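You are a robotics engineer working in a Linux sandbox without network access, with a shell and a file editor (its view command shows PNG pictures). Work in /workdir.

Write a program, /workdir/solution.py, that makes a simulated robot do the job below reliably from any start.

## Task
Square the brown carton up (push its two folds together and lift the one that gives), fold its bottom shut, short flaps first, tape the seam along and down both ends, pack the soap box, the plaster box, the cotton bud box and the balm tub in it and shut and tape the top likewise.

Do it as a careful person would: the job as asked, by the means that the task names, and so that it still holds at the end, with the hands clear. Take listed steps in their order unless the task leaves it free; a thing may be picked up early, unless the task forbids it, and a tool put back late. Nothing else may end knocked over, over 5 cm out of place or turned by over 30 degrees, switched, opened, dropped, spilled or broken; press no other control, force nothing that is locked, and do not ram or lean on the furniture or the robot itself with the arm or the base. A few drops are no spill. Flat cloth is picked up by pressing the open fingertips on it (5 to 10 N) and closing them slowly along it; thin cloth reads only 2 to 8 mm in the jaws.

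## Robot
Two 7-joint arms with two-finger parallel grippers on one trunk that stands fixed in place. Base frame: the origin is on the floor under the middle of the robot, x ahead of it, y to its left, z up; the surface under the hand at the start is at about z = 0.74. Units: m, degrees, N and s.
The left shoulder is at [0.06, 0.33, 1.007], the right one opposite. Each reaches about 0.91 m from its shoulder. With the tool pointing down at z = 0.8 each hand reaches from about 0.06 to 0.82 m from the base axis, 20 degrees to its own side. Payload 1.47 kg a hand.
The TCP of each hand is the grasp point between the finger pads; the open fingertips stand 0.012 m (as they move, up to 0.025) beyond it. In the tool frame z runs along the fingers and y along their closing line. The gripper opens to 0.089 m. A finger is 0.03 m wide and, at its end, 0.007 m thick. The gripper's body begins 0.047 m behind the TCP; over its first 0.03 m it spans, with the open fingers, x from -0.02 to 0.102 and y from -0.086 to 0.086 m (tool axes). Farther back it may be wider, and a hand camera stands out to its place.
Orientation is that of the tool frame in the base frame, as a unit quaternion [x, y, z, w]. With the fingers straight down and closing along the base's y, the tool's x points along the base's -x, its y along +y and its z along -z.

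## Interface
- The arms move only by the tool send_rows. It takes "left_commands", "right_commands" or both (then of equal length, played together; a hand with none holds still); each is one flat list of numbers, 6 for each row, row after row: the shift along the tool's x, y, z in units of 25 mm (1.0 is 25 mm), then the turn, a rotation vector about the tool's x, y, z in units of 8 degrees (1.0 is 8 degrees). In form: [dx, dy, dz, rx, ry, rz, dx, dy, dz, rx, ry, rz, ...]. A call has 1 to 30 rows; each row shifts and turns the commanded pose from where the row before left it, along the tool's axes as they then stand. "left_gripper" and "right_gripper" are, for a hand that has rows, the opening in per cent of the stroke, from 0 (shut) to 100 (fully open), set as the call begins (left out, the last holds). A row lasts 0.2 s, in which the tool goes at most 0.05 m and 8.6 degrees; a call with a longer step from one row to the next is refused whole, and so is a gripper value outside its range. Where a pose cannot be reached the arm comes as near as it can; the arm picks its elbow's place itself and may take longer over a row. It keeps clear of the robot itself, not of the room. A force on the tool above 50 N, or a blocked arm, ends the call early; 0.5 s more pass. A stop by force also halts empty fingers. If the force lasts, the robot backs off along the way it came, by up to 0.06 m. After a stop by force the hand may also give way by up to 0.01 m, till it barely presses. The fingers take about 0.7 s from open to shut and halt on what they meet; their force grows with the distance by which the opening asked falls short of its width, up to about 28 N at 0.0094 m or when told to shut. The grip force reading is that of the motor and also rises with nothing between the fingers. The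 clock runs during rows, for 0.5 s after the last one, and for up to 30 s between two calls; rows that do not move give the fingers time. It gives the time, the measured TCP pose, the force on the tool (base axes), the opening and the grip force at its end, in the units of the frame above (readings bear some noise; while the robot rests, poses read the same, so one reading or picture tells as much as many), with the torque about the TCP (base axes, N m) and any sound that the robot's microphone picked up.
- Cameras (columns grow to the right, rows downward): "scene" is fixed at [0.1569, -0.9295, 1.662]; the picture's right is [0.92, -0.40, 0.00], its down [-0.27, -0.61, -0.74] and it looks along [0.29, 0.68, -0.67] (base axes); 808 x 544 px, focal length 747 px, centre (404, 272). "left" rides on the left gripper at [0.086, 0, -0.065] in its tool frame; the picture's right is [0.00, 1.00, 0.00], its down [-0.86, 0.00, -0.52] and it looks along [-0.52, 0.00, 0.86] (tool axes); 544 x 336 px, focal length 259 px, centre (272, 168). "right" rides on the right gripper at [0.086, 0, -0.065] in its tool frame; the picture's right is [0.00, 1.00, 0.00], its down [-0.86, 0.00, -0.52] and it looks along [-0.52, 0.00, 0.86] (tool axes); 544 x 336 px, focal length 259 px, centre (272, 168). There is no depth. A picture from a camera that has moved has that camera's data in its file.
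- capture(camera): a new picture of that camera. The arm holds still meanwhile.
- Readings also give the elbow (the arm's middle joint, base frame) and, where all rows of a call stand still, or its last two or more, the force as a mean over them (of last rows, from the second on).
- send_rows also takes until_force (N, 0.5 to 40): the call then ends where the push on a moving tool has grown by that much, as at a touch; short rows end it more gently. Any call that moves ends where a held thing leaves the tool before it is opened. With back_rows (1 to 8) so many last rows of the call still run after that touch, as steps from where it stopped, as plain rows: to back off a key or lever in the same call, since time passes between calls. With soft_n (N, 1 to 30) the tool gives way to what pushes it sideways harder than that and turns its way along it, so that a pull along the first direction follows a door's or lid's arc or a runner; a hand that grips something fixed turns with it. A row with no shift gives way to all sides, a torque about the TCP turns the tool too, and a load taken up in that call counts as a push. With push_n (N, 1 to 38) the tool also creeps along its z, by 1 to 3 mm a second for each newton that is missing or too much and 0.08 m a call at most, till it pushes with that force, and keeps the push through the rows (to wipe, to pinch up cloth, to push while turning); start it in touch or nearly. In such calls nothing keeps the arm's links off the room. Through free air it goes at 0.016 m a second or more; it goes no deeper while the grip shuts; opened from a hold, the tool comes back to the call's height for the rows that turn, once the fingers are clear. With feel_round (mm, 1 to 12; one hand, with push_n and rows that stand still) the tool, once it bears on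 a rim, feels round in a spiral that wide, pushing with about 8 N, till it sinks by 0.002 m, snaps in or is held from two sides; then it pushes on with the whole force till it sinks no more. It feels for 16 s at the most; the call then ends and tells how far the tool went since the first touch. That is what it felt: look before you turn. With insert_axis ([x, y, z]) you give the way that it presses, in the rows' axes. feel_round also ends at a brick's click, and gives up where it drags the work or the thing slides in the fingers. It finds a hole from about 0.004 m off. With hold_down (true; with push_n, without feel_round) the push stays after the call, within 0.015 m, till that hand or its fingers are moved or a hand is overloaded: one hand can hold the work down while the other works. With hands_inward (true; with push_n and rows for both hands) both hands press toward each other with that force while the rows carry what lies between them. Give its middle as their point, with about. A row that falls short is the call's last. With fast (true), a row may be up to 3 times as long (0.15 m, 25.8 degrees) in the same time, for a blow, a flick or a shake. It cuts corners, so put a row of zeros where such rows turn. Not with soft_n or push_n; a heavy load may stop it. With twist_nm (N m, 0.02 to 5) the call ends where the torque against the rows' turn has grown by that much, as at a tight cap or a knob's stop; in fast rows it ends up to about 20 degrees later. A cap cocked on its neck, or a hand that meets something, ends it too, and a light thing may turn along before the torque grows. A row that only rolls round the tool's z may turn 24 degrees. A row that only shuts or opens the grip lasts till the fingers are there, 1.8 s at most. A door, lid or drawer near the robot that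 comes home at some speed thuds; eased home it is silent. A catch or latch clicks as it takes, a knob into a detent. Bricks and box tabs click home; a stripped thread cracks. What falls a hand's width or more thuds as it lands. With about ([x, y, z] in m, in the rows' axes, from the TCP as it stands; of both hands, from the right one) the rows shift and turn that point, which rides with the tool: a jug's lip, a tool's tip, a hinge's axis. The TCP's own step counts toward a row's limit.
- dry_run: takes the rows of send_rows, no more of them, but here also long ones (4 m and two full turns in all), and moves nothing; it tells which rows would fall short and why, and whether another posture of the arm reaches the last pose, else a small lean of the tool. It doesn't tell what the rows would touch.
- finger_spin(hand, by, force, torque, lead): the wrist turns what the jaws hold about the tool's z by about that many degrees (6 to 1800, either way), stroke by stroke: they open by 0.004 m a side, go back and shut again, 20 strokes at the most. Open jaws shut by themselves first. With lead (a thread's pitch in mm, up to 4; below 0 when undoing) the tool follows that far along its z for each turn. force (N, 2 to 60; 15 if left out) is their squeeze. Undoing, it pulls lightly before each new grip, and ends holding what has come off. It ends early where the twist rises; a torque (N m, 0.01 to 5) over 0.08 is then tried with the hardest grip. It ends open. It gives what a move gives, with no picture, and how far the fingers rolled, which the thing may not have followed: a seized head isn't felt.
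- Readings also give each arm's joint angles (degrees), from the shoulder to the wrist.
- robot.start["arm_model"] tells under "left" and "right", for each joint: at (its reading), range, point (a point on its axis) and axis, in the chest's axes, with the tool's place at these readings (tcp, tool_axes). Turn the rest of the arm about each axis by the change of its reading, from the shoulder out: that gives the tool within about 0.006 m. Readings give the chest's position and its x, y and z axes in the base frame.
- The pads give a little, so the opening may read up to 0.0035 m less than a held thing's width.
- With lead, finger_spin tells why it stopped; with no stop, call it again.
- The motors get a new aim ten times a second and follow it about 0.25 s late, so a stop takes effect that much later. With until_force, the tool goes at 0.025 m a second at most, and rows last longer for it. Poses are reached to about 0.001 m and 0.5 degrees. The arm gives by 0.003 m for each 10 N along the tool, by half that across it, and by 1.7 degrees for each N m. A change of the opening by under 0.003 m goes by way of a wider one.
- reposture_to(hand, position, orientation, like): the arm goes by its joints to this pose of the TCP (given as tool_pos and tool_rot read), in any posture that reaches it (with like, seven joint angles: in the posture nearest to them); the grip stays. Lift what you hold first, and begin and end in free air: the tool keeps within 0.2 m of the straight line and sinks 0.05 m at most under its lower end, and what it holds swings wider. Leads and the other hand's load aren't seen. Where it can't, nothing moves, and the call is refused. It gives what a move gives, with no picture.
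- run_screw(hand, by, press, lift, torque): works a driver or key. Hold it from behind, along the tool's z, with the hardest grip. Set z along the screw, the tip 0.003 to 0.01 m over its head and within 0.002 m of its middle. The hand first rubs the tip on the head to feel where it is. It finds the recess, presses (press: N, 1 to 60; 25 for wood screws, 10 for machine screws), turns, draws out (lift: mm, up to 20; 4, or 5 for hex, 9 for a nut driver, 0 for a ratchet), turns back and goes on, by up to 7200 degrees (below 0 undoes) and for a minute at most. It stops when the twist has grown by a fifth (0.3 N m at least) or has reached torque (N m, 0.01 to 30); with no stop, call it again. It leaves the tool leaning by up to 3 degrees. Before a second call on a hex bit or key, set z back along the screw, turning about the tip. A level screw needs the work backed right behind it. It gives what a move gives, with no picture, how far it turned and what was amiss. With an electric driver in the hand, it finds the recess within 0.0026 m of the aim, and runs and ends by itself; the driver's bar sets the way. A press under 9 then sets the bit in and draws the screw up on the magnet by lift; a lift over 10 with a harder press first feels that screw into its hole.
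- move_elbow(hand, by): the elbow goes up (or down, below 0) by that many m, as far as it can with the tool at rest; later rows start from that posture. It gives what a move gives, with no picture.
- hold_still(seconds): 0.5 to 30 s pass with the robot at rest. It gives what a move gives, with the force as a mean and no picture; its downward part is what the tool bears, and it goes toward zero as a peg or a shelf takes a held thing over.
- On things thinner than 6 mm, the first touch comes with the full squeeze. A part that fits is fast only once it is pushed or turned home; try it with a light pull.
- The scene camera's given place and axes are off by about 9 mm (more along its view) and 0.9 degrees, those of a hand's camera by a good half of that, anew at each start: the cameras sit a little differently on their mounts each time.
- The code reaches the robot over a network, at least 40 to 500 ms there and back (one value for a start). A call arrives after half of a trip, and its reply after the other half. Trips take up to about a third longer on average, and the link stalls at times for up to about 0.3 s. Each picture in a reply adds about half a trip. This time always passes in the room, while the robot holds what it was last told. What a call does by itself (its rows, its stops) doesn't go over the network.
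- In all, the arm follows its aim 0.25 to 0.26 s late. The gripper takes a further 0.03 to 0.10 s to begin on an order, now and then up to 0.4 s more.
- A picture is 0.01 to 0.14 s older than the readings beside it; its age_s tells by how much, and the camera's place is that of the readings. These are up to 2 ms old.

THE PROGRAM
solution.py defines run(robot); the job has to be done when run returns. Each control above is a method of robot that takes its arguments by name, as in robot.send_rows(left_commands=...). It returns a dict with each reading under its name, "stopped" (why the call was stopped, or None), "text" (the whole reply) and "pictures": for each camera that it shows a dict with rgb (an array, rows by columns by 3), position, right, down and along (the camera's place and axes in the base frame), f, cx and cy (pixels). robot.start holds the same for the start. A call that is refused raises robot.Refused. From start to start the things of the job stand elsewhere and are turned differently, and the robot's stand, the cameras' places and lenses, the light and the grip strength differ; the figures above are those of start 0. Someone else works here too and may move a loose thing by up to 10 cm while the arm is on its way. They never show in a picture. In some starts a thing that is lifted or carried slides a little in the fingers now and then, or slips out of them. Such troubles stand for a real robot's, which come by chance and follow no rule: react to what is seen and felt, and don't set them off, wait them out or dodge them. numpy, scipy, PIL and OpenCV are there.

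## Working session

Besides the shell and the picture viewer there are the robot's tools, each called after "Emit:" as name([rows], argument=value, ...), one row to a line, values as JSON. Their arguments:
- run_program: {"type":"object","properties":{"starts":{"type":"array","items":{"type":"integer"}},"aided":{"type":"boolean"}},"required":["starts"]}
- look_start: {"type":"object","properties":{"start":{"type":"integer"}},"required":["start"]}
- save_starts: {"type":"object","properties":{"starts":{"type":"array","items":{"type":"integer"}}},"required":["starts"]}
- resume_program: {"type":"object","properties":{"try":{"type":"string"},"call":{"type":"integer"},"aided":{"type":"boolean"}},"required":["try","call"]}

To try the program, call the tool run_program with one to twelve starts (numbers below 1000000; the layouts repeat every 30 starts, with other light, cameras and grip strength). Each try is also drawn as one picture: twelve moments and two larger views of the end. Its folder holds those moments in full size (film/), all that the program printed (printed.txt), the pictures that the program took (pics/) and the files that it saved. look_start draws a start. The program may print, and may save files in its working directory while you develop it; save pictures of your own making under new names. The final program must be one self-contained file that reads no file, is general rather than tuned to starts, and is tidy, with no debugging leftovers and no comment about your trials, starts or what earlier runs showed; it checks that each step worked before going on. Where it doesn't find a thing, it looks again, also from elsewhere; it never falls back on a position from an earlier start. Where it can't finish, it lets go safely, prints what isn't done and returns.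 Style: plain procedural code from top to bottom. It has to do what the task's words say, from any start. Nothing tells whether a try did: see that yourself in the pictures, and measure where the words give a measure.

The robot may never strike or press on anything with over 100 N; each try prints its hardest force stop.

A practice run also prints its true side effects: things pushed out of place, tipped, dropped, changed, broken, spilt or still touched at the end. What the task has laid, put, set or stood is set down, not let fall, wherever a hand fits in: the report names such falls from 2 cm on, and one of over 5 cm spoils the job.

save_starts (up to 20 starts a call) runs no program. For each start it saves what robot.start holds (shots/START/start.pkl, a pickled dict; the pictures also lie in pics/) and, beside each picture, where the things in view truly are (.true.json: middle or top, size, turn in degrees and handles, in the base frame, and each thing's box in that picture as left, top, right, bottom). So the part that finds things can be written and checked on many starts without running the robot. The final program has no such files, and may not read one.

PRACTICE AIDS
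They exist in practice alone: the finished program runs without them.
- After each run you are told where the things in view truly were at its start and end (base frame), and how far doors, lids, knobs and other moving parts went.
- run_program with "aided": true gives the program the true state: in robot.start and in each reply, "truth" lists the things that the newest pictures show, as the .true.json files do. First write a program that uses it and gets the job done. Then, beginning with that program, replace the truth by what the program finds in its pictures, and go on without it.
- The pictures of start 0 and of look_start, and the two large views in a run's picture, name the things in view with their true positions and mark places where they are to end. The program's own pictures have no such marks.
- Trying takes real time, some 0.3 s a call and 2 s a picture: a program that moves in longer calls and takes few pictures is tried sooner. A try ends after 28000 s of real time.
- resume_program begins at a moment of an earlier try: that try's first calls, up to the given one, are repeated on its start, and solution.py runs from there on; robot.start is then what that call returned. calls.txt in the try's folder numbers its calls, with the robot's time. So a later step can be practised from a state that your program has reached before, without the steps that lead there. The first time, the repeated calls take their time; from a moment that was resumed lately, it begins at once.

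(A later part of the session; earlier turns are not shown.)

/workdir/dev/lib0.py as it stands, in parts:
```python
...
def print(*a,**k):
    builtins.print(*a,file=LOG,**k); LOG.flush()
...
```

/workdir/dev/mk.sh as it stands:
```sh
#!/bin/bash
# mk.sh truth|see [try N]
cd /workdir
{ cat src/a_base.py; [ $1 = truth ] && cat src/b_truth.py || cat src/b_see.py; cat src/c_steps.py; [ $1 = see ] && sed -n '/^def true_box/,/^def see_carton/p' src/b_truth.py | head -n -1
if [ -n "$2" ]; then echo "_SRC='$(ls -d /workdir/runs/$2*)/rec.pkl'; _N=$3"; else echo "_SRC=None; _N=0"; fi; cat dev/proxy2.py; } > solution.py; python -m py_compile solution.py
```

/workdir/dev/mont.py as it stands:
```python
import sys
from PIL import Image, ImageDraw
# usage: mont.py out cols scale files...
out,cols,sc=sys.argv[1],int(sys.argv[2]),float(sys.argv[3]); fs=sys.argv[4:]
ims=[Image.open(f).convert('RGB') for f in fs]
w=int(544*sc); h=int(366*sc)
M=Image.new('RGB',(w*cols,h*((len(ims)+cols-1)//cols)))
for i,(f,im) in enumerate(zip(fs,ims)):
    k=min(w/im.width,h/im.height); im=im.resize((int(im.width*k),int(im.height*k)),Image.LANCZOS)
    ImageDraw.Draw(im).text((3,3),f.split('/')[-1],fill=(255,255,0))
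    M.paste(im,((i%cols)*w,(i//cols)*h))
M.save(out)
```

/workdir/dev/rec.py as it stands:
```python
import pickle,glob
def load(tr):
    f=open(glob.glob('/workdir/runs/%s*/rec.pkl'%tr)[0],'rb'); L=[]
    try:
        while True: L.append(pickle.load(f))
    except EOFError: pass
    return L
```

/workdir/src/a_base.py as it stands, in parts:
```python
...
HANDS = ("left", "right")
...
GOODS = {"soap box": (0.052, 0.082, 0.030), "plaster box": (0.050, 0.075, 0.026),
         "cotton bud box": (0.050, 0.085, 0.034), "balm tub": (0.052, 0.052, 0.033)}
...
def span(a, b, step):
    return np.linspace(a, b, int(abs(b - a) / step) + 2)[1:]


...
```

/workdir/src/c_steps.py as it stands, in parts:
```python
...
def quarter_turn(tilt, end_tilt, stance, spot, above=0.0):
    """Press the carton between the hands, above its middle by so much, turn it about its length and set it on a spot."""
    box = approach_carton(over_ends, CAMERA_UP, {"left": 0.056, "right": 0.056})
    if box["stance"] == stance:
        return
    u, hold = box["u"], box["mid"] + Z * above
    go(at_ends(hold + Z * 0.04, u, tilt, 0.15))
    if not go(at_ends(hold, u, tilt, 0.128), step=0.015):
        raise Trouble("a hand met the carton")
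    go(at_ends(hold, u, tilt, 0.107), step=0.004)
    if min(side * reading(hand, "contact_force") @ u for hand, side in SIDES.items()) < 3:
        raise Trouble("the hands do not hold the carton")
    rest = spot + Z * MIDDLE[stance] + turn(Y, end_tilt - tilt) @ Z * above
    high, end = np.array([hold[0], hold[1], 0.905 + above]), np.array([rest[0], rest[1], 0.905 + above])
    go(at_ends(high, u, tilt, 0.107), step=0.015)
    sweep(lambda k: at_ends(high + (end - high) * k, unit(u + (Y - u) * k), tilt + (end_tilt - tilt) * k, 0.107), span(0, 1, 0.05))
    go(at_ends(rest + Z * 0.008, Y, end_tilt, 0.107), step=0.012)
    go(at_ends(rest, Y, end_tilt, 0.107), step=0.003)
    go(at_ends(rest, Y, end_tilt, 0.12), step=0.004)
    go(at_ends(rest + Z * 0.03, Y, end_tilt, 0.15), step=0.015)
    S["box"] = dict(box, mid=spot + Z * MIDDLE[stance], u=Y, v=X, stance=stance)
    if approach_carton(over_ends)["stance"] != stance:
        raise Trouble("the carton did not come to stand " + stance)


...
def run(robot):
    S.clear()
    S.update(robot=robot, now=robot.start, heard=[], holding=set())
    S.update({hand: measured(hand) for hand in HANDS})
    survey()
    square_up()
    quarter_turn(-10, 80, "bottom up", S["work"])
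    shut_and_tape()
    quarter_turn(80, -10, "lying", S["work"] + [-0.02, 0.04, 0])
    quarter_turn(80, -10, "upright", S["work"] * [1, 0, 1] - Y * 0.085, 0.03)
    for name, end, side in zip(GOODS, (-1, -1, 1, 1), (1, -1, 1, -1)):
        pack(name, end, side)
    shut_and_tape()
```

```bash
cd /workdir; for s in 1 10; do echo == $s; tail -n 12 runs/047_start$s/log.txt | cut -c1-330; done; for s in 2 9; do echo == $s; tail -n 16 runs/047_start$s/log.txt | cut -c1-330; done; echo == 27; tail -n 24 runs/047_start27/log.txt | cut -c1-330
```

```text
== 1
#74 shut_and_tape>fold_short_flaps:447 t167 L[443,-49,961] F[-0,-0,0] w0 R[438,-220,961] F[-0,-0,-0] w0 B[443,-134,866] y-1 W89 bo s85,86 l0,0
#75 shut_and_tape>fold_short_flaps:448 t169 L[443,-40,1042] F[0,0,0] w0 R[438,-229,1042] F[1,0,-0] w0
#76 fold_short_flaps>approach_carton:312 t170 L[445,30,1058] F[-0,-0,0] w0 R[436,-299,1058] F[-1,0,0] w0
#77 approach_carton>see_carton:286 PIC left
#78 approach_carton>see_carton:286 PIC right
#79 fold_long_flaps>swing:248 t173 R[522,-260,1088] F[0,1,-1] w0 q5,-3,-9,104,27,82,82 STOP ght hand): the arm was blocked (hand on something outside);
ing("right", shifted(hovering(S["box"])["right"], Z * 0.03 - Y * 0.05), CAMERA_OUT)
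    ~~~~~^^^^^^^^^^^^^^^^^^^^^^^^^^^^^^^^^^^^^^^^^^^^^^^^^^^^^^^^^^^^^^^^^^^^^^^^^^^^^^^^
  File "solution.py", line 252, in swing
    raise Trouble("the arm met something")
<run_path>.Trouble: the arm met something

== 10
#72 shut_and_tape>fold_short_flaps:447 t173 L[442,-49,962] F[-0,1,0] w0 R[440,-220,962] F[-0,0,-1] w0 B[441,-133,866] y-1 W89 bo s85,86 l0,0
#73 shut_and_tape>fold_short_flaps:448 t175 L[444,-41,1042] F[-1,-1,-0] w0 R[438,-230,1042] F[-0,-1,0] w0
#74 fold_short_flaps>approach_carton:312 t176 L[442,29,1058] F[-0,1,-0] w0 R[438,-300,1058] F[1,0,-1] w0
#75 approach_carton>see_carton:286 PIC left
#76 approach_carton>see_carton:286 PIC right
#77 fold_long_flaps>swing:248 t179 R[522,-261,1090] F[0,-0,-1] w0 q4,-3,-8,103,27,83,83 STOP ght hand): the arm was blocked (hand on something outside);
ing("right", shifted(hovering(S["box"])["right"], Z * 0.03 - Y * 0.05), CAMERA_OUT)
    ~~~~~^^^^^^^^^^^^^^^^^^^^^^^^^^^^^^^^^^^^^^^^^^^^^^^^^^^^^^^^^^^^^^^^^^^^^^^^^^^^^^^^
  File "solution.py", line 252, in swing
    raise Trouble("the arm met something")
<run_path>.Trouble: the arm met something

== 2
#209 approach_carton>swing:248 t396 R[422,-321,1000] F[1,0,-0] w56 q-8,-9,-18,130,43,87,-129
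#210 quarter_turn>approach_carton:312 t397 L[416,132,971] F[0,0,0] w56 R[422,-321,971] F[1,-0,-0] w56
#211 approach_carton>see_carton:286 PIC left
#212 approach_carton>see_carton:286 PIC right
#213 quarter_turn:406 t400 L[420,82,889] F[-0,0,-0] w56 R[422,-272,889] F[0,0,0] w56
#214 quarter_turn:407 t402 L[419,59,849] F[1,0,-1] w56 R[422,-249,849] F[-0,0,-0] w56
#215 quarter_turn:409 t404 L[422,45,848] F[-0,12,-0] w57 R[423,-234,850] F[0,-12,3] w57 B[422,-92,819] y0 W88 ly s90,90 l90,90
#216 quarter_turn:414 t405 L[421,44,931] F[-0,12,-3] w57 R[423,-234,936] F[-0,-12,2] w57 B[420,-94,902] y0 W88 ly s90,90 l90,90
#217 quarter_turn:415 t409 L[418,51,936] F[0,2,-0] w56 R[417,-228,937] F[-0,-1,-2] w56 B[404,-86,875] y-0 W88 ly s90,90 l90,90 STOP row 14 (right hand): the held thing left the tool; the comm
#218 quarter_turn:415 REFUSED row 1 steps farther than a row can; nothing moved
~~~~~~^^^^^^^^
  File "solution.py", line 778, in call
    if isinstance(rep,tuple): dbg('#%d'%s.i,where,'REFUSED',rep[1]); raise s.Refused(rep[1])
                                                                     ^^^^^^^^^^^^^^^^^^^^^^^
Refused: row 1 steps farther than a row can; nothing moved

== 9
#210 approach_carton>swing:248 t464 R[420,-320,1000] F[1,-1,0] w56 q-11,-9,-15,131,43,87,-130
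#211 quarter_turn>approach_carton:312 t466 L[420,132,972] F[0,-0,-0] w56 R[420,-320,972] F[1,1,-0] w56
#212 approach_carton>see_carton:286 PIC left
#213 approach_carton>see_carton:286 PIC right
#214 quarter_turn:406 t470 L[422,82,890] F[0,0,0] w56 R[422,-270,889] F[1,-0,-0] w56
#215 quarter_turn:407 t472 L[421,60,849] F[0,0,-0] w56 R[422,-249,849] F[-0,-1,0] w56
#216 quarter_turn:409 t474 L[424,46,848] F[-0,13,-0] w57 R[423,-234,850] F[-1,-13,3] w57 B[422,-92,820] y-1 W87 ly snan,90 l90,90
#217 quarter_turn:414 t476 L[425,45,932] F[-0,13,-4] w57 R[423,-233,936] F[-0,-13,3] w58 B[423,-93,903] y-1 W88 ly snan,90 l90,90
#218 quarter_turn:415 t478 L[424,46,933] F[0,1,0] w56 R[423,-233,937] F[0,-0,1] w56 B[415,-91,861] y-1 W88 ly snan,90 l90,90 STOP row 3 (right hand): the held thing left the tool; the comma
#219 quarter_turn:415 REFUSED row 1 steps farther than a row can; nothing moved
~~~~~~^^^^^^^^
  File "solution.py", line 778, in call
    if isinstance(rep,tuple): dbg('#%d'%s.i,where,'REFUSED',rep[1]); raise s.Refused(rep[1])
                                                                     ^^^^^^^^^^^^^^^^^^^^^^^
Refused: row 1 steps farther than a row can; nothing moved

== 27
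#94 take_gun>swing:248 t221 L[438,-162,943] F[-0,3,13] w61 R[430,-425,1040] F[0,0,0] w0 q-20,-41,1,152,16,41,-28
#95 take_gun>grip:235 t223 L[438,-162,943] F[-1,3,13] w61 R[430,-424,1041] F[1,-0,1] w89
#96 take_gun>see_gun:291 PIC right
#97 take_gun>see_gun:291 PIC scene
#98 shut_and_tape>take_gun:515 t226 L[438,-162,943] F[-2,2,13] w61 R[388,-409,947] F[0,1,0] w56 B[438,-133,866] y-6 W87 bo s90,90 l90,90
#99 shut_and_tape>take_gun:516 t228 L[438,-162,943] F[-2,4,13] w61 R[388,-408,857] F[-0,-0,1] w56
#100 take_gun>see_gun:291 PIC right
#101 shut_and_tape>take_gun:521 t230 L[438,-162,943] F[-2,4,12] w61 R[388,-409,818] F[0,0,0] w56
#102 shut_and_tape>take_gun:522 t232 L[439,-162,943] F[-2,4,14] w61 R[388,-409,787] F[-1,1,-0] w56
#103 shut_and_tape>take_gun:524 t234 L[439,-162,943] F[-1,3,13] w61 R[388,-409,787] F[0,0,-0] w22
#104 shut_and_tape>take_gun:528 t240 L[439,-163,943] F[-2,3,13] w61 R[538,-409,994] F[-1,-0,-4] w22 B[437,-133,866] y-6 W87 bo s90,90 l90,90 tap[599,-393,892] y-2 t59
#105 take_gun>grip:235 t242 L[439,-163,943] F[-2,3,12] w61 R[538,-409,994] F[-1,1,-4] w22 B[438,-134,866] y-6 W87 bo s90,90 l90,90
#106 shut_and_tape>take_gun:530 t244 L[439,-163,943] F[-1,2,12] w61 R[538,-409,1054] F[0,-0,-4] w22 tap[600,-393,953] y-2 t59
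#107 shut_and_tape>take_gun:531 t247 L[439,-163,943] F[-1,3,12] w61 R[511,-385,1129] F[-0,-0,-3] w22 tap[508,-368,1011] y-165 t92
#108 take_gun>wait:239 t249 L[439,-163,943] F[-2,2,12] w61 R[511,-385,1129] F[1,1,-3] w22 B[438,-134,866] y-7 W87 bo s90,90 l90,90
#109 take_gun>see_held_gun:293 PIC right
#110 shut_and_tape>tape_seam:605 t253 L[439,-162,947] F[-1,0,6] w60 R[483,-432,1174] F[0,0,-0] w0 B[438,-132,866] y-4 W88 bo s90,90 l88,87 tap[439,-337,827] y-57 t90 <thud> STOP row 9 (right hand): the held thing left the tool; the comma
#111 shut_and_tape>tape_seam:605 t254 L[440,-162,943] F[-2,2,11] w60 B[438,-132,866] y-4 W88 bo s90,90 l90,90
lution.py", line 217, in go
    return play({hand: between(S[hand], pose, int(np.ceil(rows))) for hand, pose in targets.items()}, widths, **options)
  File "solution.py", line 199, in play
    raise Trouble("a thing slipped out of the fingers")
<run_path>.Trouble: a thing slipped out of the fingers
```

```bash
cd /workdir; python - <<'E'
import sys; sys.path.insert(0,'dev')
from rec import load
for s in (1,10):
    L=load('047_start%d/'%s) if False else load('047_start%d'%s if s!=1 else '047_start1')
import glob,pickle
def ld(p):
    f=open(p,'rb'); L=[]
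    try:
        while True: L.append(pickle.load(f))
    except EOFError: pass
    return L
for s in (1,10):
    L=ld('runs/047_start%d/rec.pkl'%s)
    print(L[-1][0],L[-1][1]); print(L[-1][2]['text'][:1500])
E
```

```text
reposture_to {'hand': 'right', 'position': [0.5466328261651222, -0.25642952843351585, 1.0904556265064718], 'like': [9.185906702376023, 1.5895906398915223, -13.884548906472274, 98.71991997811685, 28.547935232712323, 82.8395480240337, 81.58312401778618], 'orientation': [-0.6819457618662436, 0.690234579184593, 0.17002817485348182, 0.17209480912139788]}
time_s: 172.8
left_tool_pos: [0.4454, 0.0295, 1.0564]
left_tool_rot: [0.711, 0.69, -0.094, 0.093]
left_contact_force: [-0.4, 0.4, 0.8]
left_moment: [-0.02, 0.02, -0.05]
left_width: 0.0001
left_gripper_force: 22.6
left_joint angles: [21.6, -5.0, 10.2, 110.5, 15.1, 67.3, 115.2]
left_elbow: [0.081, 0.3079, 1.3023]
right_tool_pos: [0.5215, -0.2599, 1.0883]
right_tool_rot: [-0.68, 0.695, 0.168, 0.162]
right_contact_force: [0.5, 0.8, -0.7]
right_moment: [0.0, -0.04, 0.02]
right_width: 0.0
right_gripper_force: 22.7
right_joint angles: [4.6, -2.9, -9.0, 103.8, 26.7, 82.5, 82.5]
right_elbow: [0.0971, -0.3337, 1.303]
the right wrist leant on something, up to 29 N
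chest position: [0.0002, 0.0, 1.0069]
chest axes: [[1.0, 0.0, 0.0], [0.0, 1.0, 0.0], [0.0, 0.0, 1.0]]
stops so far: 1
stopped (right hand): the arm was blocked (hand on something outside); the commanded pose is now the measured one
reposture_to {'hand': 'right', 'position': [0.5440751146673218, -0.2565318330767967, 1.0904556265064718], 'like': [9.29958244702168, 0.9339287949791064, -13.89040463543194, 99.53489303003997, 28.439365375438896, 82.41135579797168, 82.00017909828695], 'orientation': [-0.6792375029146179, 0.6928998564466425, 0.16935293005789084, 0.17275933737816804]}
time_s: 178.8
left_tool_pos: [0.4419, 0.0286, 1.0581]
left_tool_rot: [0.707, 0.695, -0.092, 0.091]
left_contact_force: [0.8, 0.2, 0.1]
left_moment: [-0.01, 0.01, 0.0]
left_width: 0.0
left_gripper_force: 20.8
left_joint angles: [26.4, -5.4, 6.1, 110.7, 14.4, 67.4, 116.7]
left_elbow: [0.0792, 0.3114, 1.3044]
right_tool_pos: [0.5222, -0.2607, 1.0903]
right_tool_rot: [-0.68, 0.695, 0.168, 0.163]
right_contact_force: [0.1, -0.3, -0.6]
right_moment: [0.02, 0.0, 0.01]
right_width: 0.0
right_gripper_force: 21.0
right_joint angles: [4.0, -2.8, -8.5, 103.4, 26.8, 82.7, 82.6]
right_elbow: [0.0994, -0.3376, 1.3066]
the right wrist leant on something, up to 22 N
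chest position: [0.0, -0.0001, 1.0071]
chest axes: [[1.0, 0.0, 0.0], [0.0, 1.0, 0.0], [0.0, 0.0, 1.0]]
stops so far: 1
stopped (right hand): the arm was blocked (hand on something outside); the commanded pose is now the measured one
```

```bash
cd /workdir; ls runs/047_start27 runs/047_start27/film; python dev/mont.py tmp/m.png 2 0.75 $(ls runs/047_start27/film/*.png | tail -n 1) $(ls runs/047_start2/film/*.png | tail -n 1) $(ls runs/047_start9/film/*.png | tail -n 1) $(ls runs/047_start1/film/*.png | tail -n 1); python - <<'E'
import pickle
def ld(p):
    f=open(p,'rb'); L=[]
    try:
        while True: L.append(pickle.load(f))
    except EOFError: pass
    return L
for s,i in ((2,217),(9,218),(27,110)):
    L=ld('runs/047_start%d/rec.pkl'%s)
    t=L[i][2]['text']
    print(s,[l for l in t.split('\n') if not l.startswith(('left_','right_','chest'))])
E
```

```text
runs/047_start27:
calls.txt
film
film.png
log.txt
pics
printed.txt
rec.pkl
solution.py

runs/047_start27/film:
00_0s.png
01_13s.png
02_34s.png
03_49s.png
04_84s.png
05_96s.png
06_119s.png
07_136s.png
08_185s.png
09_209s.png
10_240s.png
11_254s.png
2 ['time_s: 408.7', "left joints allow a turn about the tool's z of: [70.0, -270.0]", "right joints allow a turn about the tool's z of: [280.0, -60.0]", 'stopped in row 14 (right hand): the held thing left the tool; the commanded pose is now the measured one']
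9 ['time_s: 477.6', "left joints allow a turn about the tool's z of: [110.0, -240.0]", "right joints allow a turn about the tool's z of: [270.0, -110.0]", 'stopped in row 3 (right hand): the held thing left the tool; the commanded pose is now the measured one']
27 ['time_s: 252.9', "right joints allow a turn about the tool's z of: [190.0, -150.0]", 'heard: thud', 'stopped in row 9 (right hand): the held thing left the tool; the commanded pose is now the measured one']
```

View /workdir/tmp/m.png

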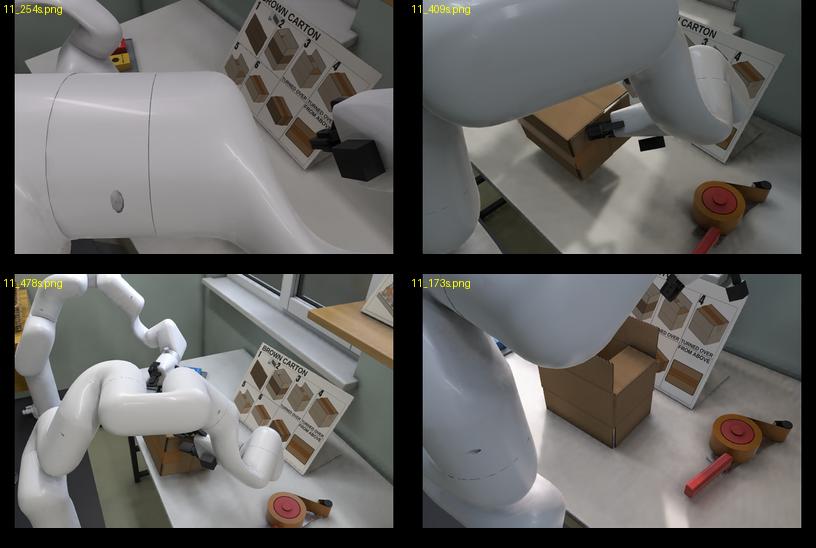

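```bash
cd /workdir; for d in runs/046_start0 runs/047_start*; do echo == $d; grep STOP $d/log.txt | sed -e 's/ B\[.*STOP/ STOP/' | cut -c1-170; done; sed -n '/^#1[0-2][0-9] /p' runs/047_start9/log.txt | cut -c1-200 | head -24
```

```text
== runs/046_start0
#24 square_up:378 t40 R[420,-120,917] F[-0,0,2] w30 STOP row 3 (right hand): the held thing left the tool; the comma
#52 quarter_turn:418 t103 L[440,7,866] F[1,-0,0] w56 R[442,-276,866] F[0,-0,-1] w56 STOP row 4 (left hand): the held thing left the tool; the comman
#137 shut_and_tape>tape_seam:618 t250 L[436,-161,944] F[-1,-0,2] w60 STOP row 4 (left hand): the held thing left the tool; the comman
#172 shut_and_tape>tape_seam:644 t303 L[435,-72,948] F[-0,-0,-0] w60 R[414,-436,1162] F[-0,-0,-4] w22 STOP row 5 (left hand): the held thing left the tool; the comman
#177 shut_and_tape>return_gun:547 t312 R[486,-418,987] F[-0,-0,-2] w22 tap[546,-405,882] y-4 t60 STOP row 8 (right hand): the force on the tool changed by as muc
#179 shut_and_tape>return_gun:549 t319 R[358,-411,790] F[1,1,-1] w22 tap[465,-401,769] y-4 t0 STOP row 6 (right hand): the force on the tool changed by as muc
#205 quarter_turn:418 t356 L[420,48,820] F[1,0,0] w56 R[420,-237,820] F[-0,-0,0] w56 STOP row 4 (left hand): the held thing left the tool; the comman
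#224 quarter_turn:418 t382 L[410,56,794] F[-0,-0,0] w56 R[409,-226,794] F[1,0,-1] w56 STOP row 4 (left hand): the held thing left the tool; the comman
#248 pack:697 t417 L[464,-133,786] F[1,0,1] w52 soa[469,-133,769] y1 t16 STOP row 12 (left hand): the force on the tool changed by as muc
#275 pack:697 t463 L[427,-135,785] F[0,-2,1] w49 STOP row 12 (left hand): the force on the tool changed by as muc
#301 pack:697 t504 L[463,-39,786] F[0,-1,1] w49 STOP row 12 (left hand): the force on the tool changed by as muc
#327 pack:697 t546 L[424,-40,784] F[0,1,0] w51 STOP row 12 (left hand): the force on the tool changed by as muc
== runs/047_start1
#21 square_up:375 t37 L[371,45,769] F[0,0,-1] w0 STOP row 3 (right hand): the held thing left the tool; the comma
#52 quarter_turn:418 t102 L[440,6,867] F[-0,-0,-0] w56 R[442,-276,867] F[0,0,-0] w55 STOP row 4 (right hand): the held thing left the tool; the comma
#79 fold_long_flaps>swing:248 t173 R[522,-260,1088] F[0,1,-1] w0 q5,-3,-9,104,27,82,82 STOP ght hand): the arm was blocked (hand on something outside);
== runs/047_start10
#50 quarter_turn:418 t105 L[441,7,866] F[0,-1,1] w56 R[442,-277,867] F[-1,-0,0] w56 STOP row 4 (left hand): the held thing left the tool; the comman
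#77 fold_long_flaps>swing:248 t179 R[522,-261,1090] F[0,-0,-1] w0 q4,-3,-8,103,27,83,83 STOP ght hand): the arm was blocked (hand on something outside);
== runs/047_start2
#50 quarter_turn:418 t106 L[440,5,865] F[0,-0,1] w56 R[442,-276,866] F[0,-0,-0] w56 STOP row 4 (right hand): the held thing left the tool; the comma
#133 shut_and_tape>tape_seam:621 t267 L[436,-160,944] F[-1,-0,-0] w59 STOP row 5 (left hand): the held thing left the tool; the comman
#167 shut_and_tape>tape_seam:647 t332 L[443,-72,949] F[-1,-0,-1] w60 R[403,-434,1161] F[0,-0,-4] w22 STOP row 5 (left hand): the held thing left the tool; the comman
#173 shut_and_tape>return_gun:548 t342 R[529,-478,986] F[-1,-0,-2] w22 tap[589,-457,881] y3 t60 STOP row 8 (right hand): the force on the tool changed by as muc
#175 shut_and_tape>return_gun:550 t350 R[397,-485,787] F[-1,0,-2] w22 tap[502,-461,769] y4 t0 STOP row 6 (right hand): the force on the tool changed by as muc
#201 quarter_turn:418 t388 L[418,45,820] F[1,0,-0] w56 R[420,-236,820] F[-0,1,-1] w56 STOP row 4 (left hand): the held thing left the tool; the comman
#217 quarter_turn:415 t409 L[418,51,936] F[0,2,-0] w56 R[417,-228,937] F[-0,-1,-2] w56 STOP row 14 (right hand): the held thing left the tool; the comm
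== runs/047_start20
#22 square_up:376 t42 L[573,70,830] F[0,0,0] w0 STOP row 2 (right hand): the held thing left the tool; the comma
#52 quarter_turn:418 t114 L[485,6,867] F[1,0,1] w56 R[485,-275,867] F[0,-1,0] w56 STOP row 4 (left hand): the held thing left the tool; the comman
== runs/047_start22
#23 square_up:378 t43 R[570,-72,919] F[-0,-0,3] w30 STOP row 3 (right hand): the held thing left the tool; the comma
#51 quarter_turn:418 t113 L[485,31,867] F[-0,-1,0] w56 R[486,-250,866] F[-0,0,1] w56 STOP row 4 (left hand): the held thing left the tool; the comman
== runs/047_start23
#23 square_up:378 t40 R[570,-122,917] F[0,0,1] w30 STOP row 3 (right hand): the held thing left the tool; the comma
#51 quarter_turn:418 t103 L[481,6,867] F[-0,-1,0] w56 R[482,-276,867] F[-0,0,0] w56 STOP row 4 (left hand): the held thing left the tool; the comman
== runs/047_start27
#51 quarter_turn:418 t117 L[441,5,866] F[-0,1,0] w56 R[442,-275,866] F[0,-0,0] w56 STOP row 4 (left hand): the held thing left the tool; the comman
#110 shut_and_tape>tape_seam:605 t253 L[439,-162,947] F[-1,0,6] w60 R[483,-432,1174] F[0,0,-0] w0 STOP row 9 (right hand): the held thing left the tool; the comma
== runs/047_start9
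#24 square_up:378 t50 R[522,-169,916] F[1,1,2] w30 STOP row 4 (right hand): the held thing left the tool; the comma
#136 shut_and_tape>tape_seam:621 t312 L[437,-160,944] F[-0,-1,-0] w60 tap[450,-11,1076] y85 t90 STOP row 5 (left hand): the held thing left the tool; the comman
#175 shut_and_tape>return_gun:548 t401 R[632,-486,985] F[-0,0,-2] w22 tap[687,-457,881] y12 t60 STOP row 8 (right hand): the force on the tool changed by as muc
#177 shut_and_tape>return_gun:550 t409 R[507,-515,788] F[-0,-1,-1] w22 tap[609,-474,769] y13 t0 STOP row 6 (right hand): the force on the tool changed by as muc
#218 quarter_turn:415 t478 L[424,46,933] F[0,1,0] w56 R[423,-233,937] F[0,-0,1] w56 STOP row 3 (right hand): the held thing left the tool; the comma
#100 take_gun>see_gun:291 PIC right
#101 shut_and_tape>take_gun:521 t240 L[439,-162,943] F[-1,3,13] w61 R[508,-515,818] F[1,0,1] w56
#102 shut_and_tape>take_gun:522 t242 L[439,-162,943] F[-1,2,12] w61 R[508,-515,788] F[0,1,0] w56
#103 shut_and_tape>take_gun:524 t244 L[439,-162,943] F[-0,2,13] w61 R[508,-514,788] F[-1,1,-1] w22
#104 shut_and_tape>take_gun:528 t251 L[438,-162,943] F[-1,2,12] w61 R[653,-481,994] F[-0,-0,-3] w22 B[438,-131,866] y-6 W87 bo s90,90 l90,90 tap[698,-454,885] y12 t65
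#105 take_gun>grip:235 t253 L[438,-162,943] F[-0,3,12] w61 R[653,-481,994] F[1,-0,-4] w22
#106 shut_and_tape>take_gun:530 t255 L[438,-162,943] F[-1,2,12] w61 R[653,-481,1053] F[-0,-0,-4] w22 tap[698,-453,945] y12 t65
#107 shut_and_tape>take_gun:531 t258 L[438,-162,943] F[-0,2,11] w61 R[510,-385,1130] F[0,0,-4] w22 tap[493,-369,1012] y-176 t98
#108 take_gun>wait:239 t261 L[438,-162,943] F[-1,3,12] w61 R[510,-385,1130] F[0,-1,-5] w22
#109 take_gun>see_held_gun:293 PIC right
#110 shut_and_tape>tape_seam:605 t264 L[438,-162,943] F[-1,3,12] w60 R[489,-430,1173] F[-1,-0,-4] w22 tap[498,-342,1091] y84 t90
#111 shut_and_tape>tape_seam:605 t267 L[438,-162,943] F[-1,1,12] w60 R[521,-122,1173] F[0,-0,-4] w22 tap[529,-34,1092] y84 t90
#112 shut_and_tape>tape_seam:605 t269 L[438,-162,943] F[-1,2,12] w61 R[450,-23,1157] F[1,-0,-4] w22 tap[455,28,1048] y84 t90
#113 shut_and_tape>tape_seam:605 t271 L[438,-162,943] F[-2,2,12] w60 R[456,32,1117] F[0,-0,-5] w22 tap[458,57,999] y86 t90
#114 tape_seam>see_held_gun:293 PIC right
#115 shut_and_tape>tape_seam:607 t273 L[438,-162,943] F[-1,2,12] w60 R[455,32,1116] F[1,-0,-5] w22
#116 tape_seam>roll:596 t275 L[438,-162,943] F[-0,2,12] w60 R[453,6,1116] F[-1,2,-4] w22
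#117 tape_seam>roll:596 t277 L[438,-162,943] F[-1,2,12] w60 R[453,4,1117] F[-0,2,-3] w22
#118 tape_seam>roll:596 t279 L[438,-162,943] F[-0,2,12] w60 R[453,2,1117] F[-0,3,-5] w22
#119 tape_seam>roll:596 t281 L[438,-162,943] F[-0,3,11] w60 R[452,-1,1117] F[-0,3,-4] w22 B[438,-132,866] y-6 W87 bo s90,90 l90,90
#120 tape_seam>roll:596 t282 L[438,-162,943] F[-1,0,12] w60 R[452,-3,1118] F[-0,3,-4] w22 B[439,-132,866] y-6 W87 bo s90,90 l90,90
#121 tape_seam>roll:596 t284 L[438,-163,943] F[-1,1,11] w60 R[452,-6,1119] F[0,4,-5] w22 B[438,-132,866] y-6 W87 bo s90,90 l90,90
#122 tape_seam>roll:596 t286 L[438,-163,943] F[-1,0,11] w60 R[452,-8,1119] F[-0,5,-5] w22 B[438,-133,866] y-6 W88 bo s90,90 l90,90
#123 tape_seam>roll:596 t288 L[438,-163,943] F[0,0,12] w60 R[451,-9,1120] F[1,5,-4] w22
```

```bash
cd /workdir
cp src/c_steps.py tmp/c_047.py
python - <<'E'
import re
p='src/c_steps.py'; s=open(p).read()
s=s.replace("tilt + (end_tilt - tilt) * k, 0.107), span(0, 1, 0.05))","tilt + (end_tilt - tilt) * k, 0.107), span(0, 1, 0.05), {h: 0.060 for h in HANDS} if above else None)")
s=s.replace("""    for name, end, side in zip(GOODS""","""    return
    for name, end, side in zip(GOODS""")
open(p,'w').write(s)
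E
dev/mk.sh truth 047_start9 217
```

```text
(no output)
```

Emit:
resume_program(try="047_start9", call=217, aided=true)

```text
start 9: the program ran to its end; ended at 497 s after 10 calls; force stops 0; side effects: none; picture: runs/048_start9/film.png
truly, at the start (base frame, m): brown carton middle [0.521, -0.055, 0.742], turned -90.0 degrees; soap box middle [0.576, 0.418, 0.761], turned -125.0 degrees; brown carton inside top [0.476, -0.055, 0.818], turned -90.0 degrees; plaster box middle [0.524, 0.345, 0.759], turned -125.0 degrees; cotton bud box middle [0.675, 0.347, 0.763], turned -125.0 degrees; balm tub middle [0.623, 0.274, 0.762], turned -125.0 degrees; brown carton back bottom flap middle [0.432, -0.205, 0.751], turned to 0.0 degrees (shut 90.0, open 0.0); brown carton front bottom flap middle [0.432, -0.055, 0.742], turned to 0.0 degrees (shut 90.0, open 0.0); brown carton left bottom flap middle [0.436, -0.02, 0.748], turned to 0.0 degrees (shut 90.0, open 0.0); brown carton back wall middle [0.521, -0.205, 0.751], turned to 178.0 degrees (shut 90.0, open 0.0); brown carton left wall middle [0.521, -0.02, 0.748], turned to 2.0 degrees (shut 90.0, open 0.0); brown carton right bottom flap middle [0.436, -0.24, 0.744], turned to -0.0 degrees (shut 90.0, open 0.0); brown carton right wall middle [0.521, -0.24, 0.744], turned to 2.0 degrees (shut 90.0, open 0.0); brown carton back top flap middle [0.61, -0.205, 0.751], turned to 0.0 degrees (shut 90.0, open 0.0); brown carton front top flap middle [0.61, -0.055, 0.742], turned to 0.0 degrees (shut 90.0, open 0.0); brown carton left top flap middle [0.606, -0.02, 0.748], turned to 0.0 degrees (shut 90.0, open 0.0)
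truly, at the end (base frame, m): brown carton middle [0.524, -0.084, 0.792], turned -92.0 degrees; soap box middle [0.576, 0.418, 0.761], turned -125.0 degrees; brown carton inside top [0.447, -0.081, 0.748], turned -92.0 degrees; plaster box middle [0.524, 0.345, 0.759], turned -125.0 degrees; cotton bud box middle [0.675, 0.347, 0.763], turned -125.0 degrees; balm tub middle [0.623, 0.274, 0.762], turned -125.0 degrees; brown carton left top flap middle [0.451, 0.027, 0.877], turned to 0.0 degrees (shut 90.0, open 0.0); brown carton right top flap middle [0.443, -0.196, 0.877], turned to -0.0 degrees (shut 90.0, open 0.0); brown carton left wall middle [0.451, 0.027, 0.792], turned to 87.5 degrees (shut 90.0, open 0.0); brown carton right wall middle [0.443, -0.196, 0.792], turned to 87.5 degrees (shut 90.0, open 0.0); brown carton back top flap middle [0.371, -0.085, 0.881], turned to 1.3 degrees (shut 90.0, open 0.0); brown carton front top flap middle [0.524, -0.084, 0.881], turned to 0.3 degrees (shut 90.0, open 0.0); brown carton left bottom flap middle [0.451, -0.011, 0.746], turned to 89.9 degrees (shut 90.0, open 0.0); brown carton right bottom flap middle [0.443, -0.158, 0.746], turned to 89.9 degrees (shut 90.0, open 0.0); brown carton back wall middle [0.37, -0.085, 0.792], turned to 92.5 degrees (shut 90.0, open 0.0); red tape gun middle [0.609, -0.474, 0.769], turned 13.0 degrees
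truly, parts that move: brown carton back bottom flap turns from 90 (shut) to 0 (open) degrees: 0 at the start, 0 to 90.3 on the way, 90.1 at the end; brown carton front bottom flap turns from 90 (shut) to 0 (open) degrees: 0 at the start, 0 to 90.3 on the way, 90.2 at the end; brown carton left bottom flap turns from 90 (shut) to 0 (open) degrees: 0 at the start, 0 to 141.9 on the way, 89.9 at the end; brown carton back wall turns from 90 (shut) to 0 (open) degrees: 178 at the start, 45 to 178 on the way, 92.5 at the end; brown carton left wall turns from 90 (shut) to 0 (open) degrees: 2 at the start, 2 to 135 on the way, 87.5 at the end; brown carton right bottom flap turns from 90 (shut) to 0 (open) degrees: -0 at the start, -0 to 142.1 on the way, 89.9 at the end; brown carton right wall turns from 90 (shut) to 0 (open) degrees: 2 at the start, 2 to 135 on the way, 87.5 at the end; brown carton back top flap turns from 90 (shut) to 0 (open) degrees: 0 at the start, -0.1 to 3.7 on the way, 1.3 at the end
calls 227
```

```bash
cd /workdir; tail -n 13 runs/048_start9/log.txt | cut -c1-250
```

```text
#215 quarter_turn:407 t472 L[421,60,849] F[0,0,-0] w56 R[422,-249,849] F[-0,-1,0] w56
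#216 quarter_turn:409 t474 L[424,46,848] F[-0,13,-0] w57 R[423,-234,850] F[-1,-13,3] w57 B[422,-92,820] y-1 W87 ly snan,90 l90,90
#217 quarter_turn:414 t476 L[425,45,932] F[-0,13,-4] w57 R[423,-233,936] F[-0,-13,3] w58 B[423,-93,903] y-1 W88 ly snan,90 l90,90
#218 quarter_turn:415 t483 L[412,54,936] F[2,12,1] w61 R[410,-223,937] F[-2,-12,-0] w61 B[442,-83,935] y-0 W88 up s-0,0 lnan,1
#219 quarter_turn:416 t486 L[412,56,855] F[-1,2,-0] w60 R[410,-224,854] F[0,-2,-0] w60 B[439,-82,821] y-0 W88 up s0,-0 lnan,1 STOP row 9 (right hand): the held thing left the tool; the comma
#220 quarter_turn:416 t488 L[411,54,802] F[1,10,3] w61 R[411,-223,802] F[-1,-11,1] w61 B[447,-84,795] y-0 W88 up s0,-0 lnan,1
#221 quarter_turn:417 t489 L[411,53,796] F[-1,11,7] w62 R[410,-224,797] F[-4,-12,6] w62 B[447,-84,792] y-1 W88 up s0,-0 lnan,1
#222 quarter_turn:418 t491 L[409,55,794] F[1,-1,-0] w60 R[410,-225,794] F[0,0,-0] w60 STOP row 4 (left hand): the held thing left the tool; the comman
#223 quarter_turn:418 t492 L[410,62,794] F[0,0,-0] w60 R[409,-232,795] F[-0,0,-0] w60
#224 quarter_turn:419 t494 L[410,91,824] F[0,-0,-0] w60 R[410,-262,824] F[-1,0,0] w60
#225 quarter_turn>approach_carton:312 t495 L[440,142,971] F[0,-1,0] w60 R[441,-312,972] F[0,0,0] w60 B[447,-84,792] y-1 W88 up s0,-0 l0,1
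#226 approach_carton>see_carton:286 PIC left
#227 approach_carton>see_carton:286 PIC right
```

```bash
cd /workdir; cat dev/kin.py; cat dev/cam.py; cat dev/mont.py; python - <<'E'
import json,glob
for s in range(30):
    T=json.load(open(glob.glob('shots/%d/pics/*scene.true.json'%s)[0])) if glob.glob('shots/%d/pics/*scene.true.json'%s) else None
    if s==0: print(type(T), (T if isinstance(T,list) else list(T.items()))[0] if T else glob.glob('shots/0/**',recursive=True))
E
```

```text
import numpy as np, pickle, cv2
from scipy.spatial.transform import Rotation as Rot
from PIL import Image
np.set_printoptions(precision=3, suppress=True, linewidth=170)
A=np.array
_d=pickle.load(open('/workdir/shots/0/start.pkl','rb')); AM=_d['arm_model']; CH=A([0,0,1.007])
def rotm(ax,a):
    x,y,z=ax; K=A([[0,-z,y],[z,0,-x],[-y,x,0]]); return np.eye(3)+np.sin(a)*K+(1-np.cos(a))*K@K
def fk(h,q,full=False):
    m=AM[h]; R=np.eye(3); t=np.zeros(3); P=[];Ax=[];Fr=[]
    for i in range(7):
        ax=A(m['axis'][i]); ax=ax/np.linalg.norm(ax); p=A(m['point'][i])+CH
        P.append(R@p+t); Ax.append(R@ax)
        Ri=rotm(ax,np.radians(q[i]-m['at'][i])); t=t+R@(p-Ri@p); R=R@Ri; Fr.append((R,t))
    tcp=R@(A(m['tcp'])+CH)+t; Rt=R@A(m['tool_axes']).T
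    return (tcp,Rt,A(P),A(Ax)) if full else (tcp,Rt)
LIM=A(AM['left']['range'])
def ik(h,pose,q,it=60,null=0.0,qn=None):
    q=A(q,float)
    for k in range(it):
        p,R,P,Ax=fk(h,q,True)
        e=np.r_[pose[0]-p,0.3*Rot.from_matrix(pose[1]@R.T).as_rotvec()]
        if np.linalg.norm(e)<2e-4 and (k>8 or not null): break
        J=np.vstack([np.cross(Ax,p-P).T,0.3*Ax.T])
        Jp=J.T@np.linalg.inv(J@J.T+1e-4*np.eye(6)); dq=Jp@e
        if null and k<8:
            mid=LIM.mean(1) if qn is None else qn; u=(q-mid)/(LIM[:,1]-LIM[:,0])*2
            dq+=(np.eye(7)-Jp@J)@(-null*u**3)
        dq*=min(1,0.3/np.abs(dq).max()); q=np.clip(q+np.degrees(dq),LIM[:,0]+3,LIM[:,1]-3)
    return q,np.linalg.norm(e)
def sols(h,pose,n=30,seed=0):
    rs=np.random.RandomState(seed); out=[]
    for i in range(n):
        q0=A([rs.uniform(-30,60),rs.uniform(-30,50),rs.uniform(-40,40),rs.uniform(50,140),rs.uniform(-170,170),rs.uniform(-60,150),rs.uniform(-170,170)])
        q,e=ik(h,pose,q0,100,0.3)
        if e<1e-3: out.append(q)
    return out
def box_pts(lo,hi,s=0.012):
    g=[np.linspace(a,b,max(2,int(np.ceil((b-a)/s))+1)) for a,b in zip(lo,hi)]
    X=np.stack(np.meshgrid(*g,indexing='ij'),-1).reshape(-1,3)
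    return X[((X==A(lo))|(X==A(hi))).any(1)]
def tipz(w): return float(np.interp(w,[0,.0127,.036,.0623,.089],[.0243,.0251,.0246,.0208,.0123]))
def hand_boxes(w):
    t=tipz(w); B=[]
    for s in (-1,1):
        a,b=sorted((s*w/2,s*(w/2+.007))); B.append(('tip',[-.015,a,t-.045],[.015,b,t]))
        a,b=sorted((s*w/2,s*(w/2+.0125))); B.append(('finger',[-.009,a,t-.052],[.009,b,t-.012]))
        a,b=sorted((s*(w/2+.002),s*(w/2+.03))); B.append(('knuckle',[-.008,a,-.047-w*.1],[.008,b,t-.054]))
        k=.052+w/.089*.034; a,b=sorted((s*.03,s*k)); B.append(('knuckle',[-.007,a,-.047-w*.4],[.007,b,-.042-w*.12]))
    B+=[('body',[-.025,-.051,-.08],[.025,.051,-.047]),('body',[-.033,-.051,-.125],[.033,.051,-.08]),('body',[-.038,-.045,-.18],[.038,.045,-.125]),
        ('box',[-.06,-.018,-.127],[-.03,.018,-.086]),('cam',[.077,-.014,-.104],[.114,.014,-.068]),('cam',[.035,-.006,-.135],[.08,.006,-.098])]
    return B
def hand_pts(pose,w):
    B=hand_boxes(w); P=[box_pts(lo,hi) for _,lo,hi in B]
    return np.vstack(P)@pose[1].T+pose[0], sum([[b[0]]*len(p) for b,p in zip(B,P)],[])
def arm_spheres(h,q):
    p,R,P,Ax=fk(h,q,True); S=[]
    def seg(a,b,r0,r1,n=5):
        for t in np.linspace(0,1,n): S.append(np.r_[a+(b-a)*t,r0+(r1-r0)*t])
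    seg(P[0]-[0,0,.25],P[0],.063,.065); seg(P[0],P[2],.068,.058); seg(P[2],P[3],.06,.065,2)
    d=Ax[4]*np.sign(Ax[4]@(P[4]-P[3])); k=P[4]-d*0.3425
    seg(P[3],k+d*.09,.062,.055,4); seg(k+d*.09,P[4],.052,.052,7)
    w=P[6]-R[:,2]*0.097; seg(P[4],w,.052,.045,3); seg(w,P[6],.045,.04,4)
    return A(S)
def box_dist(X,c,R,half):
    L=np.abs((X-c)@R)-half; return np.linalg.norm(np.maximum(L,0),axis=1)+np.minimum(L.max(1),0)
# ---- drawing: items are ('box',c,R,half,colour) or ('sph',c,r,colour)
def hand_items(pose,w,col=(200,200,210)):
    return [('box',pose[0]+pose[1]@((A(lo)+hi)/2),pose[1],(A(hi)-lo)/2,col if n=='body' else (60,60,60)) for n,lo,hi in hand_boxes(w)]
def arm_items(h,q,w):
    col=(200,210,240) if h=='left' else (240,210,200)
    return [('sph',s[:3],s[3],col) for s in arm_spheres(h,q)]+hand_items(fk(h,q),w,col)
def gun_items(c,R):
    it=[('box',c+R@[-.094,-.019,0],R,A([.06,.01,.015]),(200,40,40))]
    for (x,y,r,col) in ((.0345,.008,.0545,(200,130,40)),(.1415,-.0505,.012,(30,30,30))):
        for a in (0,30,60):
            it.append(('box',c+R@[x,y,0],R@rotm([0,0,1],np.radians(a)),A([r*.966,r*.26,.026]),col)); it.append(('box',c+R@[x,y,0],R@rotm([0,0,1],np.radians(a+90)),A([r*.966,r*.26,.026]),col))
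    it.append(('box',c+R@[.126,-.029,0],R@rotm([0,0,1],.8),A([.006,.001,.026]),(250,250,250))); return it
def render(items,view,up,centre,span,W=520):
    v=A(view,float); v/=np.linalg.norm(v); r=np.cross(v,up); r/=np.linalg.norm(r); d=np.cross(v,r); M=np.c_[r,d,v]; k=W/span
    Z=np.full((W,W),9.); I=np.full((W,W,3),255,np.uint8); U,V=np.meshgrid((np.arange(W)-W/2)/k,(np.arange(W)-W/2)/k)
    for it in items:
        c=(it[1]-centre)@M; rad=it[2] if it[0]=='sph' else np.linalg.norm(it[3])
        sl=(slice(max(0,int((c[1]-rad)*k+W/2)),max(0,int((c[1]+rad)*k+W/2)+1)),slice(max(0,int((c[0]-rad)*k+W/2)),max(0,int((c[0]+rad)*k+W/2)+1)))
        u=U[sl]-c[0]; w=V[sl]-c[1]
        if u.size==0: continue
        if it[0]=='sph':
            s=rad**2-u*u-w*w; hit=s>0; z=-np.sqrt(np.maximum(s,0)); sh=.5+.5*(-z/rad)
        else:
            Rb=M.T@it[2]; o=u[...,None]*Rb[0]+w[...,None]*Rb[1]; dr=Rb[2]+1e-9
            t1=(-it[3]-o)/dr; t2=(it[3]-o)/dr; tn=np.minimum(t1,t2); z=tn.max(-1); hit=z<np.maximum(t1,t2).min(-1)
            sh=(.55+.45*np.abs(A([.3,.5,.81])@Rb))[tn.argmax(-1)]
        z=z+c[2]; m=hit&(z<Z[sl]); Z[sl][m]=z[m]; I[sl][m]=(sh[m][:,None]*A(it[-1])).astype(np.uint8)
    return I
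def views(items,centre,span=0.9,W=420):
    return np.hstack([render(items,v,u,A(centre),span,W) for v,u in (([0,0,-1],[1,0,0]),([-1,0,-.02],[0,0,1]),([0,1,-.02],[0,0,1]),([-1,.5,-.7],[0,0,1]))])
def tool(z,x):
    z=A(z,float); z/=np.linalg.norm(z); x=A(x,float); x-=z*(x@z); x/=np.linalg.norm(x); return np.c_[x,np.cross(z,x),z]
def RZ(d): return rotm([0,0,1],np.radians(d))
def RY(d): return rotm([0,1,0],np.radians(d))
def RX(d): return rotm([1,0,0],np.radians(d))
DOWN=np.diag([-1.,1,-1])
def sd(d): return np.sin(np.radians(d))
def cd(d): return np.cos(np.radians(d))
def track(h,q,path,sub=2):
    q=A(q,float); out=[]; p0,R0=fk(h,q)
    for p1,R1 in path:
        rv=Rot.from_matrix(R0.T@R1).as_rotvec(); n=int(max(sub,np.linalg.norm(p1-p0)/.02,np.linalg.norm(rv)/.07))
        for k in range(1,n+1):
            p=p0+(p1-p0)*k/n; R=R0@Rot.from_rotvec(rv*k/n).as_matrix()
            for it in range(2):
                pp,RR,P,Ax=fk(h,q,True); e=np.r_[p-pp,Rot.from_matrix(R@RR.T).as_rotvec()]
                J=np.vstack([np.cross(Ax,pp-P).T,Ax.T]); q=q+np.degrees(J.T@np.linalg.solve(J@J.T+1e-4*np.eye(6),e))
        p0,R0=p1,R1; out.append(q)
    return out
def elbow(h,q): return fk(h,q,True)[2][3]
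def smin(h,q):
    p,R,P,Ax=fk(h,q,True); w=p-R[:,2]*.27
    return np.linalg.svd(np.vstack([np.cross(Ax,w-P).T,.3*Ax.T]),compute_uv=False)[-1]
def ikup(h,pose,q):
    """IK, then slide along the null space to the highest elbow"""
    q,e=ik(h,pose,q,100)
    if e>1e-3: return q,e
    for k in range(60):
        p,R,P,Ax=fk(h,q,True); J=np.vstack([np.cross(Ax,p-P).T,Ax.T]); n=np.linalg.svd(J)[2][-1]
        cost=lambda q:-elbow(h,q)[2]+.02*(((q-LIM.mean(1))/(LIM[:,1]-LIM[:,0])*2)**8).sum()
        g=cost(q+n)-cost(q-n)
        if abs(g)<2e-5: break
        q,e=ik(h,pose,q-n*np.clip(g*4000,-6,6),20)
    return q,e
def sidepose(C,e,d,s,half,w=0.0623,a=24):
    n=-s*e; R=tool(cd(a)*n+sd(a)*d,-d)
    return C+s*e*half-R@[0.015,0,tipz(w)],R
X,Y,Z=np.eye(3)
def room(c):
    cx,cy=c; I=np.eye(3); lean=RY(36)
    return {'table':(A([cx+.165,cy-.06,.64]),I,A([.345,.62,.1])),'cab':(A([cx-.756,cy+.8,.89]),I,A([.3,.305,.11])),'basket':(A([cx-.656,cy+.8,1.05]),I,A([.16,.23,.06])),
      'shelf':(A([cx+.39,cy-.735,1.45]),I,A([.2,.5,.19])),'leaflet':(A([cx+.195+.0965,cy-.05,.8725]),lean,A([.003,.26,.164])),
      'goods':(A([cx+.015,cy+.31,.76]),I,A([.12,.12,.02])),'gun':(A([cx+.035,cy-.41,.769]),I,A([.18,.07,.029])),'stand':(A([-.1,0,.64]),I,A([.27,.45,.1]))}
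def hand_sph(pose,w):
    t=tipz(w); L=[]
    for s in (-1,1):
        L+=[(x,s*(w/2+.003),z,.006) for x in (-.01,.01) for z in (t-.005,t-.025)]+[(0,s*(w/2+.015),t-.06,.014),(0,s*(.04+w*.38),-.047-w*.2,.012),(0,s*.028,-.07,.026),(0,s*.022,-.105,.033)]
    L+=[(0,0,-.15,.043),(-.042,0,-.106,.022),(.095,0,-.086,.023),(.055,0,-.115,.015)]
    L=A(L); return np.c_[L[:,:3]@pose[1].T+pose[0],L[:,3]]
def body(h,q,w):
    S=arm_spheres(h,q); return S,hand_sph(fk(h,q),w)
def clear(h,q,w,obs):
    S,H=body(h,q,w); B=np.vstack([S[5:],H]); out={}
    for n,(c,R,half) in obs.items(): out[n]=(box_dist(B[:,:3],c,R,half)-B[:,3]).min()
    far=np.vstack([S[19:],H]); near=S[:8]
    out['self']=(np.linalg.norm(far[:,None,:3]-near[None,:,:3],axis=2)-far[:,None,3]-near[None,:,3]).min()
    return out
def between(qL,qR,wL,wR):
    a=np.vstack(body('left',qL,wL)); b=np.vstack(body('right',qR,wR))
    return (np.linalg.norm(a[:,None,:3]-b[None,:,:3],axis=2)-a[:,None,3]-b[None,:,3]).min()
def margin(Q): Q=A(Q); return np.minimum(Q-LIM[:,0],LIM[:,1]-Q).min(0)
def branches(h,pose):
    out=[]
    for q5,q6 in ((0,70),(80,70),(-80,70),(-80,-60),(0,-50)):
        for q7 in (-120,0,120):
            q,e=ik(h,pose,[15,20,0,120,q5,q6,q7],40)
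            if e>1e-3 or any(np.abs(q-o)[4:].max()<70 for o in out): continue
            q,e=ikup(h,pose,q)
            if e>1e-3 or any(np.abs(q-o)[3:].max()<20 for o in out) or abs(q[2])>100: continue
            out.append(q)
    return out
import json,numpy as np
from PIL import Image
def load(f):
    d=json.load(open(f.replace('.png','.json'))); d={k:np.array(v) if isinstance(v,list) else v for k,v in d.items()}
    d['rgb']=np.array(Image.open(f).convert('RGB')); return d
def ray(p,u,v): return p['along']+p['right']*(u-p['cx'])/p['f']+p['down']*(v-p['cy'])/p['f']
def onz(p,u,v,z):
    r=ray(p,u,v); return p['position']+r*(z-p['position'][2])/r[2]
def proj(p,X):
    d=np.asarray(X)-p['position']; z=d@p['along']; return np.stack([p['cx']+p['f']*(d@p['right'])/z,p['cy']+p['f']*(d@p['down'])/z],-1)
def tri(obs):
    M=np.zeros((3,3));b=np.zeros(3)
    for p,u,v in obs:
        r=ray(p,u,v); r/=np.linalg.norm(r); P=np.eye(3)-np.outer(r,r); M+=P; b+=P@p['position']
    return np.linalg.solve(M,b)
import sys
from PIL import Image, ImageDraw
# usage: mont.py out cols scale files...
out,cols,sc=sys.argv[1],int(sys.argv[2]),float(sys.argv[3]); fs=sys.argv[4:]
ims=[Image.open(f).convert('RGB') for f in fs]
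w=int(544*sc); h=int(366*sc)
M=Image.new('RGB',(w*cols,h*((len(ims)+cols-1)//cols)))
for i,(f,im) in enumerate(zip(fs,ims)):
    k=min(w/im.width,h/im.height); im=im.resize((int(im.width*k),int(im.height*k)),Image.LANCZOS)
    ImageDraw.Draw(im).text((3,3),f.split('/')[-1],fill=(255,255,0))
    M.paste(im,((i%cols)*w,(i//cols)*h))
M.save(out)
<class 'dict'> ('time_s', 0.0)
```

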